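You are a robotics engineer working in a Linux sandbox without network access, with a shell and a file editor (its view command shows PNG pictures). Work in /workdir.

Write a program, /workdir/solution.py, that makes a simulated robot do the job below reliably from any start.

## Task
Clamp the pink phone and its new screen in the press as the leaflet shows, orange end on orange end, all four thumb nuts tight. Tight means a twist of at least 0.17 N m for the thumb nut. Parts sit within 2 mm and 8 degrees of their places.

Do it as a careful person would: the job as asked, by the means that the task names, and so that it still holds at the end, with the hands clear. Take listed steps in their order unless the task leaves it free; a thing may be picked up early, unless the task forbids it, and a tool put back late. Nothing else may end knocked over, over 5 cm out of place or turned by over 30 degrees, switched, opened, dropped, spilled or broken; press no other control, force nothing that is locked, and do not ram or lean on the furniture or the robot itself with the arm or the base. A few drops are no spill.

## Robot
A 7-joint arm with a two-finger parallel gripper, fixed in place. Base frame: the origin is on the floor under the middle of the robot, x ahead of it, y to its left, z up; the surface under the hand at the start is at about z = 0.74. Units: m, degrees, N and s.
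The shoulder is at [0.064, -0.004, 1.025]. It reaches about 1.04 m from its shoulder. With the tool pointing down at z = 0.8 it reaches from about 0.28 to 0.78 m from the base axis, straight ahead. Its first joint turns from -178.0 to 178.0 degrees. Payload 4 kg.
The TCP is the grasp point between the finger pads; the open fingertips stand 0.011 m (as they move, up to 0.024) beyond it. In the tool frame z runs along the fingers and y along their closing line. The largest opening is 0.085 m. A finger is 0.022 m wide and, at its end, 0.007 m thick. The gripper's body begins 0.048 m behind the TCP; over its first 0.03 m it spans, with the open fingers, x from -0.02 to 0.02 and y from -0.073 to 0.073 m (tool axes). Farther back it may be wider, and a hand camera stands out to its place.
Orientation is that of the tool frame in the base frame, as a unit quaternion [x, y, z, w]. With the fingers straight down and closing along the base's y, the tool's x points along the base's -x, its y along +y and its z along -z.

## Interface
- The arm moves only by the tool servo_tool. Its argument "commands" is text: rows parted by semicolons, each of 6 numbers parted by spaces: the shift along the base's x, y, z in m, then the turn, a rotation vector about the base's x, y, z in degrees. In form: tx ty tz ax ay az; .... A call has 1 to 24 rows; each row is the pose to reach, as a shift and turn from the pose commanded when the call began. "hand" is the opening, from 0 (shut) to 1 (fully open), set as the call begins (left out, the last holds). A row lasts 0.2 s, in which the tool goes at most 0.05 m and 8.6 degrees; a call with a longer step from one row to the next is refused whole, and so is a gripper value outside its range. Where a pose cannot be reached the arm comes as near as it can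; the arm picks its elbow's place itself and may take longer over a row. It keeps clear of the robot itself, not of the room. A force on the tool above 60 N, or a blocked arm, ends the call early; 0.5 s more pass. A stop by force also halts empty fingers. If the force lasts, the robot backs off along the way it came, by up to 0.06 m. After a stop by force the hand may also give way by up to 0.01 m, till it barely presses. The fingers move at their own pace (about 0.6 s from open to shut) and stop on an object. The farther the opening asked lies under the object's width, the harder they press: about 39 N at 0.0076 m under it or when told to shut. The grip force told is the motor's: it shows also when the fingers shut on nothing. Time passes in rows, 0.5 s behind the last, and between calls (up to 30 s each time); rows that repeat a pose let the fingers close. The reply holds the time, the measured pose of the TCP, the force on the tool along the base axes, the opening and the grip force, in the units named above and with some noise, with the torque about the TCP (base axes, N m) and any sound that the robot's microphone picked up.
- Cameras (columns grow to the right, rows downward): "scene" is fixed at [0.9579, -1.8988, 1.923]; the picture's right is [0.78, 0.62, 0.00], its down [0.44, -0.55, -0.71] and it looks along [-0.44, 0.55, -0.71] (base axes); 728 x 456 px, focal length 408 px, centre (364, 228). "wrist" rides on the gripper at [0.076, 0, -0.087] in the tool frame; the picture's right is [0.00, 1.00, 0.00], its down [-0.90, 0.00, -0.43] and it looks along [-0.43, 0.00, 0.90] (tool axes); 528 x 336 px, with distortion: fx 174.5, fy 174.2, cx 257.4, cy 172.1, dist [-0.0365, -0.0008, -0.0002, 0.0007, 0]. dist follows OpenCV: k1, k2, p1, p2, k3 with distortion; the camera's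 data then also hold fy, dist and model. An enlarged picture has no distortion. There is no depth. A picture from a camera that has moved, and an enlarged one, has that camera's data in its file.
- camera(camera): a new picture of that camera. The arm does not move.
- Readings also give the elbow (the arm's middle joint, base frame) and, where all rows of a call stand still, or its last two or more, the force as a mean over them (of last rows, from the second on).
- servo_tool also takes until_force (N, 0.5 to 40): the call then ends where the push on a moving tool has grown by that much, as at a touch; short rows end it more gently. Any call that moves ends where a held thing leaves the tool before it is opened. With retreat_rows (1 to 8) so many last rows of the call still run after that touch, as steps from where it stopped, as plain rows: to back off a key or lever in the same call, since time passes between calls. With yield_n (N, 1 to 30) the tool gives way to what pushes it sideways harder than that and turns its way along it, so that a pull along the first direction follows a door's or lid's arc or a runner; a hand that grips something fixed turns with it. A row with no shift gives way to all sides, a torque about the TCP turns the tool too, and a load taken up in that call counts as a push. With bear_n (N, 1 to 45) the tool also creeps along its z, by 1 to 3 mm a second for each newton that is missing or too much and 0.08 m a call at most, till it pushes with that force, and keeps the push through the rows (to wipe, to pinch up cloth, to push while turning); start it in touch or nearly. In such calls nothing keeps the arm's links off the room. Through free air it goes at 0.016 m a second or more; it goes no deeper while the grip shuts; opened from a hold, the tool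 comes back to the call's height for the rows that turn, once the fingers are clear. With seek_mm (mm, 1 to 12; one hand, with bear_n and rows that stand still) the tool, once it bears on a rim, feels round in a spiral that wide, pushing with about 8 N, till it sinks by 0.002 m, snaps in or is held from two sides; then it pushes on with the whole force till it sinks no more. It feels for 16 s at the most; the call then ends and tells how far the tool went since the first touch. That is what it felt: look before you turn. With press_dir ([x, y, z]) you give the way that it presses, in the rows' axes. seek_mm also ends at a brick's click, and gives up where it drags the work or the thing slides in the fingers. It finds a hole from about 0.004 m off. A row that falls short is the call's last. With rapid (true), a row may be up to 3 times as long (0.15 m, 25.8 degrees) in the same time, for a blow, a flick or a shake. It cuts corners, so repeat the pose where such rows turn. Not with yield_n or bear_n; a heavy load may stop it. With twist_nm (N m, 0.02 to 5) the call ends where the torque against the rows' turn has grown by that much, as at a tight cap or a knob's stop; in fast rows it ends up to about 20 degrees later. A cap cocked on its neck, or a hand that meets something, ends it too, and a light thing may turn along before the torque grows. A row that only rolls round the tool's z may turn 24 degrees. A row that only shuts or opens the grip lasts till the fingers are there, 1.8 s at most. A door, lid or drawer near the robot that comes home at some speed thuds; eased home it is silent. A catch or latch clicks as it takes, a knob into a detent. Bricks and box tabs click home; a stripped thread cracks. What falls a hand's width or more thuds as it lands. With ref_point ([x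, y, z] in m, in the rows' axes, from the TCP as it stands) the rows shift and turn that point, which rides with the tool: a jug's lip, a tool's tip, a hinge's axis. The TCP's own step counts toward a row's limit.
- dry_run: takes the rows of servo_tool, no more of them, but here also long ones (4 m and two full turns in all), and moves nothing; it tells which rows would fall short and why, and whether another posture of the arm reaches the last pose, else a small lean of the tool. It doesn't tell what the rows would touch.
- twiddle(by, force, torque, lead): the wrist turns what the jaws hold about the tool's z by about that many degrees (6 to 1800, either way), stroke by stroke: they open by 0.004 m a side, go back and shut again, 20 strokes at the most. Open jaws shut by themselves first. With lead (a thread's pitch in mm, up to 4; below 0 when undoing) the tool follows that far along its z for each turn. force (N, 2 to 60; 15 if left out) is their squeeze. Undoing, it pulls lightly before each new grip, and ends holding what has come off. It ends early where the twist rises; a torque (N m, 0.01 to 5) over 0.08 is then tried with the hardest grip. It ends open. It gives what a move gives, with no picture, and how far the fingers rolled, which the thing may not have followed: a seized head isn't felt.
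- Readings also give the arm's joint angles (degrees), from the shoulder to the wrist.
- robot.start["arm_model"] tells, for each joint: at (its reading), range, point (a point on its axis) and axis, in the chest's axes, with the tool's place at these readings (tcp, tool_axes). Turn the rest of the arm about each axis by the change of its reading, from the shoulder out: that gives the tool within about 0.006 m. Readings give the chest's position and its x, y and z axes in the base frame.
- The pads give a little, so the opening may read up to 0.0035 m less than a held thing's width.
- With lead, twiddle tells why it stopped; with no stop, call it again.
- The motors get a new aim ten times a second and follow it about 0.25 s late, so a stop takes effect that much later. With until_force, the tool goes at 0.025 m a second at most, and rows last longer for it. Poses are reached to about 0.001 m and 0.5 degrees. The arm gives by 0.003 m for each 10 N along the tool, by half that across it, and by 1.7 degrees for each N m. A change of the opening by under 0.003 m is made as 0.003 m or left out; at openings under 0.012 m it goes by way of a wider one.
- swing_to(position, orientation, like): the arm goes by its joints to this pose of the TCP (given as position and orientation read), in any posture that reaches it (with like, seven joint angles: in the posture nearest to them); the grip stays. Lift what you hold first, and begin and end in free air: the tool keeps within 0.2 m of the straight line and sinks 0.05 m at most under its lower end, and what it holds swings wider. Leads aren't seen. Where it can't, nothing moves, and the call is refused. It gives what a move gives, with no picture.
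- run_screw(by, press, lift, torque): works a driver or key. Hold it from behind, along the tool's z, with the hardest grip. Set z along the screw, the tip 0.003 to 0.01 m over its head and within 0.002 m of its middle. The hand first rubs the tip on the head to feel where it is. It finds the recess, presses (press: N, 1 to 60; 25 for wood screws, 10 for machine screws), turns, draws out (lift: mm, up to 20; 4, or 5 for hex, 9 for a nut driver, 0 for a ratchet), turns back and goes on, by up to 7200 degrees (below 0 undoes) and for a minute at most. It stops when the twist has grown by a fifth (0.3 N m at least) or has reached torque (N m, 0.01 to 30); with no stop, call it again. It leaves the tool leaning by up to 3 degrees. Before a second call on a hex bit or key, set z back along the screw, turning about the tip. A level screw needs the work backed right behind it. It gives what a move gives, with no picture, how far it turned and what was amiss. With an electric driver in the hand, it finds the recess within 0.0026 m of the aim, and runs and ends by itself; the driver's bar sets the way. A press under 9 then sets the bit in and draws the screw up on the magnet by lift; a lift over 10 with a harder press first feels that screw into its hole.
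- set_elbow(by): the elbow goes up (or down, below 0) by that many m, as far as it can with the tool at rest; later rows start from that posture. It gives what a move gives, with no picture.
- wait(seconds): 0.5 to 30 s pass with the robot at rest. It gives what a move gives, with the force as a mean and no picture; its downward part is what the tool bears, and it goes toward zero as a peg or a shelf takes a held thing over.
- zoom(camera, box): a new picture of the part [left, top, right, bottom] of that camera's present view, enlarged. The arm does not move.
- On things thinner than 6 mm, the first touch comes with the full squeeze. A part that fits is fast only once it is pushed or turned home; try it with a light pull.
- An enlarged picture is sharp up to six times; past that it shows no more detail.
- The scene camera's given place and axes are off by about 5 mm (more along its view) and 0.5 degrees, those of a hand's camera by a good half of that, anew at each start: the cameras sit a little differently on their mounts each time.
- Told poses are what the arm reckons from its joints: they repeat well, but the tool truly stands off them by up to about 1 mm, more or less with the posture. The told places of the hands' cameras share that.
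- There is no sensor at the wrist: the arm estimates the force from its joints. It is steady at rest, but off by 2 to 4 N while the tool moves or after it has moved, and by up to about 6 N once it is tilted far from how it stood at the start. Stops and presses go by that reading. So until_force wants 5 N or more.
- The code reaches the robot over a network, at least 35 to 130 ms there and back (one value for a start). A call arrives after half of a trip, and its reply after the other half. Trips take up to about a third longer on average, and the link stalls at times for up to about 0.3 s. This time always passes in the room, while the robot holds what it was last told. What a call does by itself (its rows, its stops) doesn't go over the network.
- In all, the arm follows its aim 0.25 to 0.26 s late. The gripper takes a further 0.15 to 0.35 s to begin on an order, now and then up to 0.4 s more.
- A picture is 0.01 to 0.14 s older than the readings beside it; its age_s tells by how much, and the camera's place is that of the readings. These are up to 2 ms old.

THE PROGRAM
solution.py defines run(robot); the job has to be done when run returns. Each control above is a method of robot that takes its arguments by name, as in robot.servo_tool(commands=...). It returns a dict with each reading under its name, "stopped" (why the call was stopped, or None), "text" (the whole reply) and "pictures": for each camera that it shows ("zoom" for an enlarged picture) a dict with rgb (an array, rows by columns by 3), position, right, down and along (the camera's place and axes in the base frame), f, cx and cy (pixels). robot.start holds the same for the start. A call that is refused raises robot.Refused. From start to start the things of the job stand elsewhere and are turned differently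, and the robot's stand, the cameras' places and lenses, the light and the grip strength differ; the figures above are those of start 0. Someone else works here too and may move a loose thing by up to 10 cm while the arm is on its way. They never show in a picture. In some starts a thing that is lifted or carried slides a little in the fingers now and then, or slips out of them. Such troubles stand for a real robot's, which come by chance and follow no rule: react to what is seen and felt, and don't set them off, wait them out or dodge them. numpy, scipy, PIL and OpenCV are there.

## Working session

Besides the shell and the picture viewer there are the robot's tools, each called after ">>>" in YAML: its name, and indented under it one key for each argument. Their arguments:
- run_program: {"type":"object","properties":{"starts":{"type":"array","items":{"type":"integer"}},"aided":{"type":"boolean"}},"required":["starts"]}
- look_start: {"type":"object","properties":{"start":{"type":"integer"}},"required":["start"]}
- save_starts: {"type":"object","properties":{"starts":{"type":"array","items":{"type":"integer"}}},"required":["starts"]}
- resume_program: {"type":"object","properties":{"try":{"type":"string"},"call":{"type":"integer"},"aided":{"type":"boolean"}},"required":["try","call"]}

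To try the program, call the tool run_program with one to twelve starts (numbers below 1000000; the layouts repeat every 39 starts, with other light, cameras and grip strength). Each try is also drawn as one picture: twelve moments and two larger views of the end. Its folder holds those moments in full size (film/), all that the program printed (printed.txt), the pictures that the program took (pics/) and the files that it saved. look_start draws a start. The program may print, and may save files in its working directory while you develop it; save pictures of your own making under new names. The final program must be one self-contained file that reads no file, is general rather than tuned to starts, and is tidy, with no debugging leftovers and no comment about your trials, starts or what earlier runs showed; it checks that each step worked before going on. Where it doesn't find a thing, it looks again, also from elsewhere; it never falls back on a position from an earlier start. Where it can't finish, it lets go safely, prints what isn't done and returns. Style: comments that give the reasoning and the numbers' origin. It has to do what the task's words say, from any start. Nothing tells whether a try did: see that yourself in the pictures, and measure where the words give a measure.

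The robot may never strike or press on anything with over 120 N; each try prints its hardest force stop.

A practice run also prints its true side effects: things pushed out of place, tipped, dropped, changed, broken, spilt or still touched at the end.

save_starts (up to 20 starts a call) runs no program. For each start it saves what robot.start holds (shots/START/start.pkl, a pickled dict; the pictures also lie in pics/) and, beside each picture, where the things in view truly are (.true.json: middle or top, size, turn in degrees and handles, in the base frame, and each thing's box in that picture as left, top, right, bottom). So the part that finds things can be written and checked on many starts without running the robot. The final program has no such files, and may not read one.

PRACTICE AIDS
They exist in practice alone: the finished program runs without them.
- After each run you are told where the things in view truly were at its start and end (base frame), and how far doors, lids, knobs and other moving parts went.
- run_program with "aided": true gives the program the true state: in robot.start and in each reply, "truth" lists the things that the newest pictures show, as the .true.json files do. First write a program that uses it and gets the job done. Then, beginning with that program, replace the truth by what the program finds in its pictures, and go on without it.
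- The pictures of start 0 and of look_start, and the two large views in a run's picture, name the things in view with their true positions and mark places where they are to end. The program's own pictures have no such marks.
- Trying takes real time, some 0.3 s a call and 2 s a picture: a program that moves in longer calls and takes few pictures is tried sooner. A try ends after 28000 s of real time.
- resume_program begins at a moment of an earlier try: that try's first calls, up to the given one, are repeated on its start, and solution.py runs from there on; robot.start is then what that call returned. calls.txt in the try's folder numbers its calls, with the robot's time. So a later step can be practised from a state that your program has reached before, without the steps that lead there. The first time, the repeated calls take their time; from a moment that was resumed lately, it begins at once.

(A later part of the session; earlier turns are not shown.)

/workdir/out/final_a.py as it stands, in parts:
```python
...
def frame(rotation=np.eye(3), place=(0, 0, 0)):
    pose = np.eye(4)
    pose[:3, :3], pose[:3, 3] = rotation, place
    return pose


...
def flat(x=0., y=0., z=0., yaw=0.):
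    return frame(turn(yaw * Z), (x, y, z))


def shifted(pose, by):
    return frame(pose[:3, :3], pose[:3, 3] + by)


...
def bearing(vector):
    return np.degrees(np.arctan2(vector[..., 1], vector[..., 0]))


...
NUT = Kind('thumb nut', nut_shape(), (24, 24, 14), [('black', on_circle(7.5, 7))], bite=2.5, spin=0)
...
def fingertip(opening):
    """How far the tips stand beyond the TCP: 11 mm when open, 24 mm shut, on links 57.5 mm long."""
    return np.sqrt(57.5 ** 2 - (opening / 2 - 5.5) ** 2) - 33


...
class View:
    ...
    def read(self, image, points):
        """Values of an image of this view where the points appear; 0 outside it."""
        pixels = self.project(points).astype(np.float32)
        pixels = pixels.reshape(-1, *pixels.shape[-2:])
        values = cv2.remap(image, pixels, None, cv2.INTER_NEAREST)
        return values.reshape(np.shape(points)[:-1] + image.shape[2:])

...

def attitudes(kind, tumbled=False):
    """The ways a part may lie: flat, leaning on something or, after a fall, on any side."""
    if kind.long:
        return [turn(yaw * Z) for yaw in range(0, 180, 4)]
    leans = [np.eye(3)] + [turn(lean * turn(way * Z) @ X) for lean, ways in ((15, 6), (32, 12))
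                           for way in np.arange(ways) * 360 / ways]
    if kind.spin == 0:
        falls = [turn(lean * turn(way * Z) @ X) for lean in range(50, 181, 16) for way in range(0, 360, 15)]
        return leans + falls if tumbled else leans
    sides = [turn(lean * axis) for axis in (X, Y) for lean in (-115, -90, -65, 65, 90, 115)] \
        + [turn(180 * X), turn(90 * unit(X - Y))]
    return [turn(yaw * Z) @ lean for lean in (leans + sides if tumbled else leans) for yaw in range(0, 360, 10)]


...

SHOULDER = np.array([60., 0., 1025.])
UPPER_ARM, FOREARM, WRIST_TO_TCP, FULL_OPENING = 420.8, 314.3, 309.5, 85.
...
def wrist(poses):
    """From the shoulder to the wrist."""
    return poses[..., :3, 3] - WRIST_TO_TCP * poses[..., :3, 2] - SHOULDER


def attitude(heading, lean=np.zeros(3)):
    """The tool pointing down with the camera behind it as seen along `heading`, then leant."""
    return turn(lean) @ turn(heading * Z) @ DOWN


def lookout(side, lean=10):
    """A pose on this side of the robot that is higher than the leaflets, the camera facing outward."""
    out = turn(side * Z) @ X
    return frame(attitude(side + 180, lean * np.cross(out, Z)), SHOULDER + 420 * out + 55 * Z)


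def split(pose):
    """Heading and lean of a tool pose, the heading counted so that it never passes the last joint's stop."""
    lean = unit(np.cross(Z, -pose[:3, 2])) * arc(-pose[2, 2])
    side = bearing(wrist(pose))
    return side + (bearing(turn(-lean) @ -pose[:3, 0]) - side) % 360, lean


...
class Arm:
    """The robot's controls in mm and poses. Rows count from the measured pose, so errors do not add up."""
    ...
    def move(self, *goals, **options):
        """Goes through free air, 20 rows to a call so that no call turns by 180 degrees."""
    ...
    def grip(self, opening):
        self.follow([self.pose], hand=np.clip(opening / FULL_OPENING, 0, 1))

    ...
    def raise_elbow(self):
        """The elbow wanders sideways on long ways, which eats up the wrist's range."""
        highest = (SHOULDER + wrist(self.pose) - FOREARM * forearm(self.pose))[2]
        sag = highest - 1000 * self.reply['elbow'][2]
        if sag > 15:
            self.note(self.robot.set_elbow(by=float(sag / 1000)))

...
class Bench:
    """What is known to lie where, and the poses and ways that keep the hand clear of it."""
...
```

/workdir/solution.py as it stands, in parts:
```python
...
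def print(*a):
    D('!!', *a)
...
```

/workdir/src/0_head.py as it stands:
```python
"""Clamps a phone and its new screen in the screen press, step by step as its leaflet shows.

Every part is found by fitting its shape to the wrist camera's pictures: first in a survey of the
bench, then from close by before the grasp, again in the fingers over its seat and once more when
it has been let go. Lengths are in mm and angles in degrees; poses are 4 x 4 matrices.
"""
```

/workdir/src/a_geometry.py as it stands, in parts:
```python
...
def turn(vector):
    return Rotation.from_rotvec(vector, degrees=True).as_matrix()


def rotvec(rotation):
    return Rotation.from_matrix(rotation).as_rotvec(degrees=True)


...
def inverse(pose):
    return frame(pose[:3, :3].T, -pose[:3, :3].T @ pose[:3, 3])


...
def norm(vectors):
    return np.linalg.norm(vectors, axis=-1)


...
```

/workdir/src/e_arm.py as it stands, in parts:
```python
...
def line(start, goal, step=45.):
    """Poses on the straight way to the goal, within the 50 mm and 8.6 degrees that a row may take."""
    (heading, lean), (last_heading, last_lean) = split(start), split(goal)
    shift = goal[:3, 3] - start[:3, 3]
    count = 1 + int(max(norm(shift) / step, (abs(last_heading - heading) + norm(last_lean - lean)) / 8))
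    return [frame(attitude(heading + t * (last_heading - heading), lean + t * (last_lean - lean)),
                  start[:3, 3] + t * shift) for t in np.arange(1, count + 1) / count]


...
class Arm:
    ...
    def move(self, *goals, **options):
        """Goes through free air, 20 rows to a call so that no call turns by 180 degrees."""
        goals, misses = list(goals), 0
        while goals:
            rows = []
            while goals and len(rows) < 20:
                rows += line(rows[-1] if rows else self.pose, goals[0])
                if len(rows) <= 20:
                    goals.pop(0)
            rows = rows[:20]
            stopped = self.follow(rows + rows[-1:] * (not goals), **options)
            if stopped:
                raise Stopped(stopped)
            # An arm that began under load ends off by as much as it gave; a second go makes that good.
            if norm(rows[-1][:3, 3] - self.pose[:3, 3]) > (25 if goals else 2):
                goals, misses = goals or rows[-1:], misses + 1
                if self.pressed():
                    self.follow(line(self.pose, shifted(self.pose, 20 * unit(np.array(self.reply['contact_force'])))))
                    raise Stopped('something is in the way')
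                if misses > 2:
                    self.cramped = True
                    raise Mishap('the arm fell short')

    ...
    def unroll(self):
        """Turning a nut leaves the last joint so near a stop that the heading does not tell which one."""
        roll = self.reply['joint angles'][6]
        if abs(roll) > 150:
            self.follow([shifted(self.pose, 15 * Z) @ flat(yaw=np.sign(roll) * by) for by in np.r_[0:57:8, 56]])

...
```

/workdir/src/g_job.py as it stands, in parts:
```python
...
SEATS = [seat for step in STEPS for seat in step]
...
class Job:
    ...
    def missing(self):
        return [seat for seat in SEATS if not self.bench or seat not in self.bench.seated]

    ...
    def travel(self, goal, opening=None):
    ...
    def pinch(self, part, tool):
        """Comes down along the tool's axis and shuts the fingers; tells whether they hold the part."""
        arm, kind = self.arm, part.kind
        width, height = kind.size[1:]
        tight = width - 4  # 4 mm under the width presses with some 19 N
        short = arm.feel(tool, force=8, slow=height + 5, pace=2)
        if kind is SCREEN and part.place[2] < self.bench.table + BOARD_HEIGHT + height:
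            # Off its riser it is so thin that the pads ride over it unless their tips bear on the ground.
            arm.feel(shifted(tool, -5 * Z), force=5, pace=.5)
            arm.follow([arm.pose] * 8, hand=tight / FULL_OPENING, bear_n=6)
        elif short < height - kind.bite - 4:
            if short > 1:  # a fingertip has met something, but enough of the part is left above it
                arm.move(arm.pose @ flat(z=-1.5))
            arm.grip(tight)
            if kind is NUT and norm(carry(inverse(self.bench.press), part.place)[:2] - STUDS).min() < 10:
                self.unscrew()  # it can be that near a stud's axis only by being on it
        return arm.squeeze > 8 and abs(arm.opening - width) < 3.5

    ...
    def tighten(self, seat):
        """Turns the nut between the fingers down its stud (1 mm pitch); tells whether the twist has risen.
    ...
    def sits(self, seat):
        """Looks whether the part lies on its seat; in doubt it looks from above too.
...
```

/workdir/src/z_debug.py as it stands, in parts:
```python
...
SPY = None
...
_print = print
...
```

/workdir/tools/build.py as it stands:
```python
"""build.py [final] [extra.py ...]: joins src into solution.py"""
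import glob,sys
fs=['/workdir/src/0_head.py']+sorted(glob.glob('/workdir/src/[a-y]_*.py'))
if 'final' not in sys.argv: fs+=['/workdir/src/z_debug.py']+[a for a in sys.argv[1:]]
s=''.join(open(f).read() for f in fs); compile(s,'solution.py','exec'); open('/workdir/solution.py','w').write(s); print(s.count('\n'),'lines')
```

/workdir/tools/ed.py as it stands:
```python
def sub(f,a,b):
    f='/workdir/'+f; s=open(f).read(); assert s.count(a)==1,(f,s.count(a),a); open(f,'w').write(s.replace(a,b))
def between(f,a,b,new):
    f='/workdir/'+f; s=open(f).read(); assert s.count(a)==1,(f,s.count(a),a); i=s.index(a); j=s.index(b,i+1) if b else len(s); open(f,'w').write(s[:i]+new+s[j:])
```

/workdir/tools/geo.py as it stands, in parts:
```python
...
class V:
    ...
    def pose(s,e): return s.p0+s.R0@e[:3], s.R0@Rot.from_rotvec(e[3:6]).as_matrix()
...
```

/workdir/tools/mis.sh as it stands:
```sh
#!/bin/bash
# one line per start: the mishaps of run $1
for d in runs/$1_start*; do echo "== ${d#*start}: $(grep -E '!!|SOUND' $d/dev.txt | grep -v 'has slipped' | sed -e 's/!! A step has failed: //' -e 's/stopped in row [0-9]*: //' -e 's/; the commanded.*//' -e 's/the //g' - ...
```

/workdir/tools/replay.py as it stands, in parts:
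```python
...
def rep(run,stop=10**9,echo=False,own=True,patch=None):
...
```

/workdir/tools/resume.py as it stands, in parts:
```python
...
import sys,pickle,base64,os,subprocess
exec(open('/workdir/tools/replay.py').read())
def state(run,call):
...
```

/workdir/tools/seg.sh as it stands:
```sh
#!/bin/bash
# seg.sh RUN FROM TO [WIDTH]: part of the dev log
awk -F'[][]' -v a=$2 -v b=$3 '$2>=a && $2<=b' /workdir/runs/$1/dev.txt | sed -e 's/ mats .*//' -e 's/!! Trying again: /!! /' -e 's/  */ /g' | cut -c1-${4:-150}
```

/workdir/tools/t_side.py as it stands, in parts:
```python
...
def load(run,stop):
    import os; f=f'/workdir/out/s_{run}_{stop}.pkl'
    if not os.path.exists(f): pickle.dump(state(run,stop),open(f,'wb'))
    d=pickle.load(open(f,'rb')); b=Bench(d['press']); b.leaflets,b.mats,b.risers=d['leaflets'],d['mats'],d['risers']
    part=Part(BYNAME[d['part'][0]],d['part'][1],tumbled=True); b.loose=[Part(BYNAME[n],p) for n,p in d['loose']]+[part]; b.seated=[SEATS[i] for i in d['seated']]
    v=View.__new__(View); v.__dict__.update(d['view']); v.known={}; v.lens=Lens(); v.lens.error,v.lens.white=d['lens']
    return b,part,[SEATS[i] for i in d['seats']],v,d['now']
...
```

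```bash
cd /workdir; ls -la runs/045_start205 | head -12; sed -n '290,312p' runs/045_start205/calls.txt | tr '\n' ';'; tail -3 runs/045_start205/calls.txt; awk '{print $4}' runs/045_start205/calls.txt | sort | uniq -c; tail -c 600 runs/045_start205/printed.txt; tools/mis.sh 045 50
```

```text
total 2720
drwxr-xr-x   4 agent agent    4096 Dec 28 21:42 .
drwxr-xr-x 145 agent agent    4096 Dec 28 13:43 ..
-rw-r--r--   1 agent agent 1468278 Jan  1  1970 calls.txt
drwxr-xr-x   2 agent agent    4096 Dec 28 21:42 film
-rw-r--r--   1 agent agent 1196566 Jan  1  1970 film.png
drwxr-xr-x   2 agent agent    4096 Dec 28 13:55 pics
-rw-r--r--   1 agent agent       0 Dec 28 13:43 printed.txt
-rw-r--r--   1 agent agent   97162 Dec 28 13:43 solution.py
290 709.0 s servo_tool;291 709.7 s servo_tool;292 710.5 s servo_tool;293 711.2 s servo_tool;294 712.0 s servo_tool;295 712.8 s servo_tool;296 713.5 s servo_tool;297 714.3 s servo_tool;298 715.0 s servo_tool;299 715.8 s servo_tool;300 716.5 s servo_tool;301 717.3 s servo_tool;302 718.1 s servo_tool;303 718.8 s servo_tool;304 719.6 s servo_tool;305 720.4 s servo_tool;306 721.1 s servo_tool;307 721.9 s servo_tool;308 722.6 s servo_tool;309 723.4 s servo_tool;310 724.2 s servo_tool;311 724.9 s servo_tool;312 725.7 s servo_tool;55299 42698.1 s servo_tool
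55300 42698.9 s servo_tool
55301 42699.6 s servo_tool
  55207 servo_tool
      1 set_elbow
      1 swing_to
      4 twiddle
     88 zoom
== 205: 
== 209: 
== 210: [200] missed buffer [260] missed buffer [270] missed buffer [273] buffer gone [303] missed nut [377] nut restaged grep: runs/045_start205/dev.txt: No such file or directory
```

```bash
cd /workdir && sed -n '274,289p' runs/045_start205/calls.txt | tr '\n' ';'; echo; grep -n "while " src/[a-y]*.py; cat > out/_t.py <<'E'
def _run(robot):
    o = robot.start; arm = Arm(robot)
    _print(o['text'][:700]); _print(split(arm.pose), bearing(wrist(arm.pose)))
E
python3 tools/build.py out/_t.py
```

```text
274 623.7 s servo_tool;275 625.8 s servo_tool;276 625.9 s zoom;277 628.7 s servo_tool;278 628.8 s zoom;279 630.9 s servo_tool;280 634.9 s servo_tool;281 636.2 s servo_tool;282 638.0 s servo_tool;283 638.1 s zoom;284 638.3 s zoom;285 639.3 s servo_tool;286 642.4 s servo_tool;287 704.6 s twiddle;288 707.5 s servo_tool;289 708.2 s servo_tool;
src/d_finding.py:97:    while merit.max() > .35 and len(patches) < 8:
src/d_finding.py:219:    while True:
src/e_arm.py:115:        while goals:
src/e_arm.py:117:            while goals and len(rows) < 20:
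src/g_job.py:158:        while self.strays:
1893 lines
```

>>> resume_program:
  try: "045_start205"
  call: 287
  aided: true

```text
start 205: the program ran to its end; ended at 705 s after 0 calls; force stops 0; side effects: none; picture: runs/046_start205/film.png
truly, at the start (base frame, m): corner block middle [0.287, 0.405, 0.749], turned -176.0 degrees; corner block middle [0.305, 0.107, 0.752], turned -38.0 degrees; corner block middle [0.33, 0.194, 0.749], turned 13.0 degrees; corner block middle [0.718, 0.016, 0.749], turned 116.0 degrees; open pink phone middle [0.379, 0.477, 0.755], turned -83.0 degrees; new glass screen middle [0.473, 0.488, 0.753], turned -83.0 degrees; pressure plate middle [0.567, 0.499, 0.757], turned -83.0 degrees; clamp bar middle [0.53, 0.052, 0.756], turned -90.0 degrees; clamp bar middle [0.585, 0.052, 0.756], turned -90.0 degrees; spring buffer middle [0.322, 0.316, 0.745], turned 3.0 degrees; spring buffer middle [0.278, -0.094, 0.745], turned -75.0 degrees; spring buffer middle [0.567, -0.028, 0.75], turned -6.0 degrees; thumb nut middle [0.376, 0.322, 0.747], turned 42.0 degrees; thumb nut middle [0.379, 0.119, 0.752], turned 20.0 degrees; thumb nut middle [0.503, -0.041, 0.752], turned -117.0 degrees; thumb nut middle [0.386, 0.198, 0.747], turned -34.0 degrees
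truly, at the end (base frame, m): corner block middle [0.453, 0.205, 0.764], turned 180.0 degrees; corner block middle [0.517, 0.335, 0.764], turned 1.0 degrees; corner block middle [0.453, 0.335, 0.764], turned 91.0 degrees; corner block middle [0.517, 0.205, 0.764], turned -92.0 degrees; open pink phone middle [0.486, 0.27, 0.762], turned -90.0 degrees; new glass screen middle [0.485, 0.27, 0.767], turned -90.0 degrees; pressure plate middle [0.485, 0.27, 0.774], turned -90.0 degrees; clamp bar middle [0.485, 0.306, 0.783], turned 180.0 degrees; clamp bar middle [0.486, 0.234, 0.783], turned -180.0 degrees; spring buffer middle [0.439, 0.234, 0.792], turned -106.0 degrees; spring buffer middle [0.533, 0.234, 0.792], turned -79.0 degrees; spring buffer middle [0.438, 0.307, 0.792], turned -6.0 degrees; thumb nut middle [0.438, 0.306, 0.807], turned -138.0 degrees; thumb nut middle [0.379, 0.119, 0.752], turned 20.0 degrees; thumb nut middle [0.532, 0.234, 0.804], turned 81.0 degrees; screen press base middle [0.485, 0.27, 0.772], turned -90.0 degrees
time_s: 704.6
position: [0.4385, 0.3051, 0.8269]
orientation: [-0.336, 0.942, -0.009, 0.004]
contact_force: [-0.6, 1.6, -0.1]
mean force: [-0.6, 1.57, -0.19]
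ft_torque: [0.08, -0.12, -0.08]
grip_width: 0.036
gripper_force: 0.0
joint angles: [64.7, 43.2, 40.9, 97.0, -33.0, 52.4, -151.6]
elbow: [0.1911, 0.2599, 1.3291]
chest position: [-0.0002, 0.0001, 1.0248]
chest axes: [[1.0, 0.0, 0.0], [0.0, 1.0, 0.0], [0.0, 0.0, 1.0]]
fingers rolled: 900.0
strokes: 6
(np.float64(399.2614045516168), array([-0.82, -0.78,  0.  ])) 39.58807034175683
cpu 0 mishaps 0 []
```

```bash
cd /workdir && sed -n '92,112p;212,232p' src/d_finding.py
```

```text
        mask = mask * (value > 1.13 * around if kind is BLOCK else value < .68 * around)
    mask = mask * seen
    merit = disc_mean(mask, 0, .9 * radius / step) - disc_mean(mask, (radius + 5) / step, (radius + 12) / step)
    merit *= disc_mean(seen, 0, (radius + 2) / step) > .95
    patches = []
    while merit.max() > .35 and len(patches) < 8:
        place = places[np.unravel_index(merit.argmax(), merit.shape)]
        patches.append((merit.max(), place + (place - eye) * .2 * kind.size[2] / (eye[2] - level)))
        merit[norm(places - place) < 1.6 * radius] = 0
    return patches


def spot_long(view, kind, level):
    """Outlines of the part's size at about this height, tried wherever its main colour fills enough of the ground."""
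    colour = kind.paint[-1 if kind is PHONE else 0][0]
    mask, places = plan_view(view, view.colour(colour) & view.free, level, 3)
    if kind is PHONE:  # its middle is mixed, but lies 50 mm from its orange tab
        likely = disc_mean(mask, 13, 20) > .01
    else:
        likely = disc_mean(mask, 0, .4 * kind.size[1] / 3) > .5
    if not likely.any():
            paper, bench, nearer = (view.read(layers, places + by * line[:3, 1]) for by in (3.5, -3.5, -11))
            shown = paper[..., 3] * nearer[..., 3]
            brighter = paper[..., 0] > 1.13 * np.maximum(bench[..., 0], nearer[..., 0])
            votes += shown * brighter * paper[..., 1] * (1 - nearer[..., 2])
            looks += shown
        lines.append((line, (votes > .4 * looks).astype(np.float32)))
    leaflets = []
    while True:
        fill = np.array([cv2.blur(foot, (3, 61), borderType=cv2.BORDER_CONSTANT) for _, foot in lines])
        longer = np.array([cv2.blur(foot, (3, 201), borderType=cv2.BORDER_CONSTANT) for _, foot in lines])
        if fill.max() < .6:
            return leaflets
        k, i, j = np.unravel_index(((fill >= .6) * (fill + longer + 2 - us / 150)).argmax(), fill.shape)
        line, foot = lines[k]
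        # A small part in front of the foot may break the line for up to 40 mm.
        run = cv2.morphologyEx(cv2.morphologyEx(foot[:, j:j + 1], cv2.MORPH_OPEN, np.ones((9, 1))),
                               cv2.MORPH_CLOSE, np.ones((21, 1)))[:, 0] > 0
        run[max(0, i - 10):i + 11] = True
        pieces = np.cumsum(~run)
        low, high = ws[run & (pieces == pieces[i])][[0, -1]]
        leaflets.append(((high - low) / 2 + 1, line @ flat((low + high) / 2, us[j])))
```

```bash
cd /workdir && sed -n '232,245p' src/d_finding.py && python3 - <<'E'
exec(open('tools/ed.py').read())
f='src/e_arm.py'
sub(f,'''            if norm(rows[-1][:3, 3] - self.pose[:3, 3]) > (25 if goals else 2):
''','''            # A row that cannot be reached ends the call, be it only for its turn.
            error = inverse(rows[-1]) @ self.pose
            if norm(error[:3, 3]) > (25 if goals else 2) or norm(rotvec(error[:3, :3])) > 15:
''')
sub(f,'''        if abs(roll) > 150:
''','''        if abs(roll) > 150 or abs(split(self.pose)[0] - bearing(wrist(self.pose)) - 180) > 165:
''')
sub(f,'''    shift = goal[:3, 3] - start[:3, 3]
    count =''','''    shift = goal[:3, 3] - start[:3, 3]
    roll = last_heading - heading - (bearing(wrist(goal)) - bearing(wrist(start)))
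    if abs(roll) > 345:  # both lie at the stop, on either side of where the count begins anew
        last_heading -= 360 * np.sign(roll)
    count =''')
sub('src/d_finding.py','''    while True:
''','''    for _ in range(4):  # no more fit along the stretch that is searched
''')
E
grep -n "^def bearing" -A4 src/a_geometry.py; sed -n '196,211p' src/d_finding.py
```

```text
        leaflets.append(((high - low) / 2 + 1, line @ flat((low + high) / 2, us[j])))
        for _, foot in lines:
            foot[(ws > low - 80) & (ws < high + 80)] = 0


def leaflet_body(half, foot):
    """A tilted box that holds the whole wedge, as (shape, pose)."""
    slope, length = np.degrees(np.arctan2(LEAFLET_HEIGHT, LEAFLET_DEPTH)), np.hypot(LEAFLET_HEIGHT, LEAFLET_DEPTH)
    return Shape([(0, 0, 0, half, length / 2, 85, 0)]), foot @ frame(turn(slope * X)) @ flat(0, length / 2, -85)


def leaflet_corners(half, foot):
    return carry(foot, np.vstack([grid((-half, half), [LEAFLET_DEPTH * t], (0, LEAFLET_HEIGHT * t))
                                  for t in np.linspace(0, 1, 12)]))
57:def bearing(vector):
58-    return np.degrees(np.arctan2(vector[..., 1], vector[..., 0]))
59-
60-
61-def grid(xs, ys=(0,), zs=(0,)):
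    return search(view, PRESS, poses, grid(span(reach, 2), span(reach, 2)), 2)


def spot_leaflets(views, press):
    """The leaflets behind the work, as (half width, pose of the middle of the foot).

    They stand loose, so the hand has to miss them. A foot is a long straight line with bright
    paper behind it and darker bench before it; lines printed on the paper lie further back.
    """
    ws, us, lines = span(800, 2), np.arange(110, 240, 2), []
    for yaw in span(8, .5):
        line = press @ flat(z=-BASE_HEIGHT, yaw=yaw)
        places = carry(line, grid(ws, us)).reshape(len(ws), len(us), 3)
        votes, looks = np.zeros((2, len(ws), len(us)), np.float32)
        for view in views:
            layers = np.dstack([view.rgb[..., 0], view.colour('white'), view.colour('green'), view.free])
```

```bash
cd /workdir && python3 - <<'E'
exec(open('tools/ed.py').read())
sub('src/d_finding.py','''    for _ in range(4):  # no more fit along the stretch that is searched
''','''    while True:
''')
E
python3 tools/build.py final; cat > tools/t_move.py <<'E'
"""move() against robots that follow, refuse to turn, or refuse to move: it must always end"""
import numpy as np,sys
from scipy.spatial.transform import Rotation as R
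class Endless(BaseException): pass
class Bot:
    class Refused(Exception): pass
    def __init__(s,P,mode): s.P=P.copy(); s.mode=mode; s.n=0; s.rows=0; s.start=s.reply()
    def reply(s): return dict(position=s.P[:3,3]/1000,orientation=R.from_matrix(s.P[:3,:3]).as_quat(),grip_width=.035,gripper_force=0,stopped=None,contact_force=[0,0,0])
    def servo_tool(s,commands,**k):
        s.n+=1
        if s.n>60: raise Endless
        r=np.array([x.split() for x in commands.split(';')],float); s.rows+=len(r); r=r[-1]
        if s.mode!='stuck': s.P[:3,3]+=r[:3]*1000
        if s.mode=='free': s.P[:3,:3]=R.from_rotvec(r[3:],degrees=True).as_matrix()@s.P[:3,:3]
        return s.reply()
for f in ('out/final_a.py','solution.py'):
    g={}; exec(open('/workdir/'+f).read(),g); rng=np.random.default_rng(0); res={}
    for k in range(900):
        p=np.array([rng.uniform(350,550),rng.uniform(100,500),827.]); side=g['bearing'](p-g['SHOULDER']); near=k%2
        h=side+(rng.uniform(-1,1) if near else rng.uniform(0,360))
        A=g['frame'](g['attitude'](h,np.r_[rng.normal(0,.7,2),0]),p)
        B=g['frame'](g['attitude'](h if near else side+rng.uniform(22,338)),p+rng.normal(0,2 if near else 8,3))
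        mode=('free','noturn','stuck')[k%3]; b=Bot(A,mode)
        try: g['Arm'](b).move(B); o='done' if not(near and b.rows>6) else 'long way'
        except g['Mishap']: o='mishap'
        except Endless: o='ENDLESS'
        res[mode,o]=res.get((mode,o),0)+1
    print(f,sorted(res.items()))
E
python3 tools/t_move.py
```

```text
1807 lines
out/final_a.py [(('free', 'done'), 277), (('free', 'long way'), 23), (('noturn', 'ENDLESS'), 73), (('noturn', 'done'), 219), (('noturn', 'long way'), 8), (('stuck', 'ENDLESS'), 76), (('stuck', 'done'), 38), (('stuck', 'mishap'), 186)]
solution.py [(('free', 'done'), 300), (('noturn', 'done'), 164), (('noturn', 'mishap'), 136), (('stuck', 'done'), 41), (('stuck', 'mishap'), 259)]
```

```bash
cd /workdir && python3 - <<'E'
import pickle,numpy as np
from scipy.spatial.transform import Rotation as R
L=pickle.load(open('runs/045_start210/log.pkl','rb'))
for i in (198,258,268,301):
    n,kw,o=L[i]; print(i,round(kw.get('hand',-1)*85),o['grip_width'],o['gripper_force'],'dt %.1f'%(o['time_s']-L[i-1][2]['time_s']),np.round(np.array(o['position'])*1000),np.round(o['joint angles']).astype(int),'lean %.0f'%np.degrees(np.arccos(-R.from_quat(o['orientation']).as_matrix()[2,2])),o['stopped'])
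E
tools/seg.sh 045_start210 252 312 120 | grep -v "hand\|press\|SITS\|set_in"
cat > out/_t.py <<'E'
def _run(robot):
    j = Job(robot); arm = j.arm; j.bench = Bench(flat(485.3, 270, 754, -90))
    seat = next(s for s in SEATS if s.kind is NUT and norm((j.bench.press @ s.pose)[:2, 3] - (438, 306)) < 5)
    place = (j.bench.press @ seat.pose)[:3, 3] + (fingertip(24) + .5) * Z
    for dx, dy in ((0, 0), (-2, 2), (2, -2), (0, 0)):
        n = SPY.n; arm.move(frame(attitude(split(arm.pose)[0]), place + (dx, dy, 0)))
        _print('calls', SPY.n - n, arm.pose[:3, 3], split(arm.pose)[0] - bearing(wrist(arm.pose)), arm.reply['joint angles'][6])
    _print(j.tighten(seat)); arm.move(shifted(arm.pose, 45 * Z)); _print(j.sits(seat))
    j.travel(lookout(25)); _print(np.round(arm.reply['joint angles']))
E
python3 tools/build.py out/_t.py
```

```text
198 12 0.0148 4.8 dt 1.2 [513. 275. 771.] [ 23  49 -14  88  15  45  56] lean 0 None
258 12 0.0152 6.0 dt 5.6 [517. 464. 766.] [ 55  63  23  56 -23  64 -88] lean 0 None
268 12 0.012 0.1 dt 1.2 [517. 464. 766.] [47 62  3 55 -3 62  0] lean 0 None
301 20 0.0232 5.5 dt 5.6 [583. 368. 772.] [37 60  4 59 -4 61 11] lean 0 None
[253] locate buffer 1 0.98 raw z 1.78 tilt 3.62 err [ 0.5 0.2 -0. ] tilt 0/0
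[255] locate buffer 2 0.79 raw z 0.12 tilt 1.32 err [ 0.8 0.3 -0. ] tilt 0/0
[260] !! A step has failed: the fingers missed the buffer.
[263] locate buffer 1 0.99 raw z 1.47 tilt 178.39 err [ 0.8 0.3 -0. ] tilt 0/0
[265] locate buffer 2 0.92 raw z -0.05 tilt 0.54 err [ 0.9 0.3 -0. ] tilt 0/0
[270] !! A step has failed: the fingers missed the buffer.
[273] !! A step has failed: the buffer is not where it was.
[276] stock [(uffer,89,79,133)]
[279] locate buffer 1 0.99 raw z 1.82 tilt 178.34 err [ 0.2 0.3 -0. ] tilt 0/0
[281] locate buffer 2 0.93 raw z 0.69 tilt 179.54 err [ 0.1 0.2 -0. ] tilt 0/0
[284] took buffer lean 5 pitch 5 [-0.08 0. 20.9 ] 15.20 21.30 [40 62 2 56 -3 57 8]
[296] locate thumb nut 1 0.90 raw z 1.50 tilt 4.45 err [ 0.5 0.6 -0. ] tilt 0/0
[298] locate thumb nut 2 0.85 raw z 0.58 tilt 0.99 err [ 0.4 0.4 -0. ] tilt 0/0
[303] !! A step has failed: the fingers missed the thumb nut.
[306] locate thumb nut 1 0.84 raw z 1.54 tilt 4.72 err [ 0.4 0.6 -0. ] tilt 0/0
[308] locate thumb nut 2 0.75 raw z -0.02 tilt 2.37 err [ 0.5 0.4 -0. ] tilt 0/0
[311] took thumb nut lean 0 pitch 0 [-0.08 -0. 20.43] 24.00 20.50 [ 44 61 22 59 -21 63 -57]
1904 lines
```

>>> resume_program:
  try: "045_start205"
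  call: 287
  aided: true

```text
start 205: the program ran to its end; ended at 888 s after 13 calls; force stops 0; side effects: none; picture: runs/047_start205/film.png
truly, at the start (base frame, m): corner block middle [0.287, 0.405, 0.749], turned -176.0 degrees; corner block middle [0.305, 0.107, 0.752], turned -38.0 degrees; corner block middle [0.33, 0.194, 0.749], turned 13.0 degrees; corner block middle [0.718, 0.016, 0.749], turned 116.0 degrees; open pink phone middle [0.379, 0.477, 0.755], turned -83.0 degrees; new glass screen middle [0.473, 0.488, 0.753], turned -83.0 degrees; pressure plate middle [0.567, 0.499, 0.757], turned -83.0 degrees; clamp bar middle [0.53, 0.052, 0.756], turned -90.0 degrees; clamp bar middle [0.585, 0.052, 0.756], turned -90.0 degrees; spring buffer middle [0.322, 0.316, 0.745], turned 3.0 degrees; spring buffer middle [0.278, -0.094, 0.745], turned -75.0 degrees; spring buffer middle [0.567, -0.028, 0.75], turned -6.0 degrees; thumb nut middle [0.376, 0.322, 0.747], turned 42.0 degrees; thumb nut middle [0.379, 0.119, 0.752], turned 20.0 degrees; thumb nut middle [0.503, -0.041, 0.752], turned -117.0 degrees; thumb nut middle [0.386, 0.198, 0.747], turned -34.0 degrees
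truly, at the end (base frame, m): corner block middle [0.453, 0.205, 0.764], turned 180.0 degrees; corner block middle [0.517, 0.335, 0.764], turned 1.0 degrees; corner block middle [0.453, 0.335, 0.764], turned 91.0 degrees; corner block middle [0.517, 0.205, 0.764], turned -92.0 degrees; new glass screen middle [0.485, 0.27, 0.767], turned -90.0 degrees; pressure plate middle [0.485, 0.27, 0.774], turned -90.0 degrees; clamp bar middle [0.485, 0.306, 0.783], turned 180.0 degrees; clamp bar middle [0.486, 0.234, 0.783], turned -180.0 degrees; spring buffer middle [0.531, 0.306, 0.792], turned 5.0 degrees; spring buffer middle [0.439, 0.234, 0.792], turned -106.0 degrees; spring buffer middle [0.438, 0.307, 0.792], turned -7.0 degrees; thumb nut middle [0.438, 0.306, 0.804], turned 155.0 degrees; thumb nut middle [0.379, 0.119, 0.752], turned 20.0 degrees; thumb nut middle [0.503, -0.041, 0.752], turned -117.0 degrees; thumb nut middle [0.532, 0.234, 0.804], turned 81.0 degrees; screen press base middle [0.485, 0.27, 0.772], turned -90.0 degrees
calls 1 [438.  306.5 829. ] 0.1559559549847549 -151.0
calls 1 [436.  307.3 828.3] 0.23360758316529484 -150.7
calls 1 [440.  304.3 828. ] 0.5052038612506209 -150.6
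calls 1 [438.6 305.9 829. ] 0.25526975969167154 -150.9
True
False
[22.  8. -3. 93.  0. 69.  0.]
cpu 0 mishaps 0 []
```

```bash
cd /workdir && cat > out/_t.py <<'E'
def _run(robot):
    arm = Arm(robot); _print(arm.opening, arm.squeeze)
    arm.grip(9); _print('again', arm.opening, arm.squeeze)
    arm.move(shifted(arm.pose, 40 * Z)); _print('lifted', arm.opening, arm.squeeze)
    arm.move(shifted(arm.pose, -30 * Y)); _print('moved', arm.opening, arm.squeeze)
E
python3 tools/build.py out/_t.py
```

```text
1900 lines
```

>>> resume_program:
  try: "045_start210"
  call: 258

```text
start 210: the program ran to its end; ended at 447 s after 3 calls; force stops 0; side effects: sp buffer0 is still touched; picture: runs/048_start210/film.png
truly, at the start (base frame, m): corner block middle [0.449, 0.101, 0.749], turned 44.0 degrees; corner block middle [0.523, 0.026, 0.749], turned -47.0 degrees; corner block middle [0.51, 0.096, 0.754], turned 83.0 degrees; open pink phone middle [0.202, 0.45, 0.755], turned -39.0 degrees; new glass screen middle [0.261, 0.524, 0.753], turned -39.0 degrees; pressure plate middle [0.321, 0.599, 0.757], turned -39.0 degrees; clamp bar middle [0.621, 0.27, 0.756], turned -45.0 degrees; clamp bar middle [0.66, 0.309, 0.756], turned -45.0 degrees; spring buffer middle [0.297, 0.277, 0.745], turned -45.0 degrees; thumb nut middle [0.39, 0.294, 0.747], turned -144.0 degrees; thumb nut middle [0.584, 0.368, 0.752], turned -91.0 degrees; thumb nut middle [0.4, 0.17, 0.747], turned -130.0 degrees; screen parts board middle [0.261, 0.524, 0.746], turned -39.0 degrees; screen press base middle [0.435, 0.393, 0.772], turned -45.0 degrees; board cleaner bottle middle [-0.186, 0.469, 1.034], turned 45.0 degrees
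truly, at the end (base frame, m): corner block middle [0.503, 0.369, 0.764], turned -46.0 degrees; corner block middle [0.458, 0.324, 0.764], turned -135.0 degrees; corner block middle [0.366, 0.416, 0.764], turned 135.0 degrees; open pink phone middle [0.435, 0.393, 0.762], turned -45.0 degrees; new glass screen middle [0.435, 0.393, 0.767], turned -45.0 degrees; pressure plate middle [0.435, 0.393, 0.774], turned -45.0 degrees; clamp bar middle [0.409, 0.418, 0.783], turned 45.0 degrees; clamp bar middle [0.461, 0.368, 0.783], turned 45.0 degrees; spring buffer middle [0.517, 0.434, 0.785], turned 141.0 degrees; spring buffer middle [0.493, 0.401, 0.792], turned -40.0 degrees; spring buffer middle [0.427, 0.334, 0.792], turned -151.0 degrees; thumb nut middle [0.39, 0.294, 0.747], turned -144.0 degrees; thumb nut middle [0.452, 0.205, 0.752], turned 62.0 degrees; thumb nut middle [0.584, 0.368, 0.752], turned -91.0 degrees; screen press base middle [0.435, 0.393, 0.772], turned -45.0 degrees; press leaflet middle [0.579, 0.6, 0.873], turned -45.0 degrees
15.2 5.7
again 15.2 20.9
lifted 15.2 20.4
moved 15.2 20.8
cpu 0 mishaps 0 []
```

```bash
cd /workdir && python3 - <<'E'
exec(open('tools/ed.py').read())
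sub('src/g_job.py','''            arm.grip(tight)
''','''            arm.grip(tight)
            if 2 < arm.squeeze < 10:  # the fingers are on it, but have stopped before they press
                arm.grip(tight - 3)
''')
E
python3 tools/build.py && python3 - <<'E'
exec(open('/workdir/tools/replay.py').read())
g=rep('045_start209',own=False); print(g['FAKE'].i,len(g['FAKE'].L),len(g['JOB'].missing()),[l for l in g['LINES'] if '!!' in l][:3])
E
python3 tools/build.py final && cp solution.py out/final_b.py && awk 'length>120' solution.py | wc -l
```

```text
1897 lines
336 337 0 []
1809 lines
0
```

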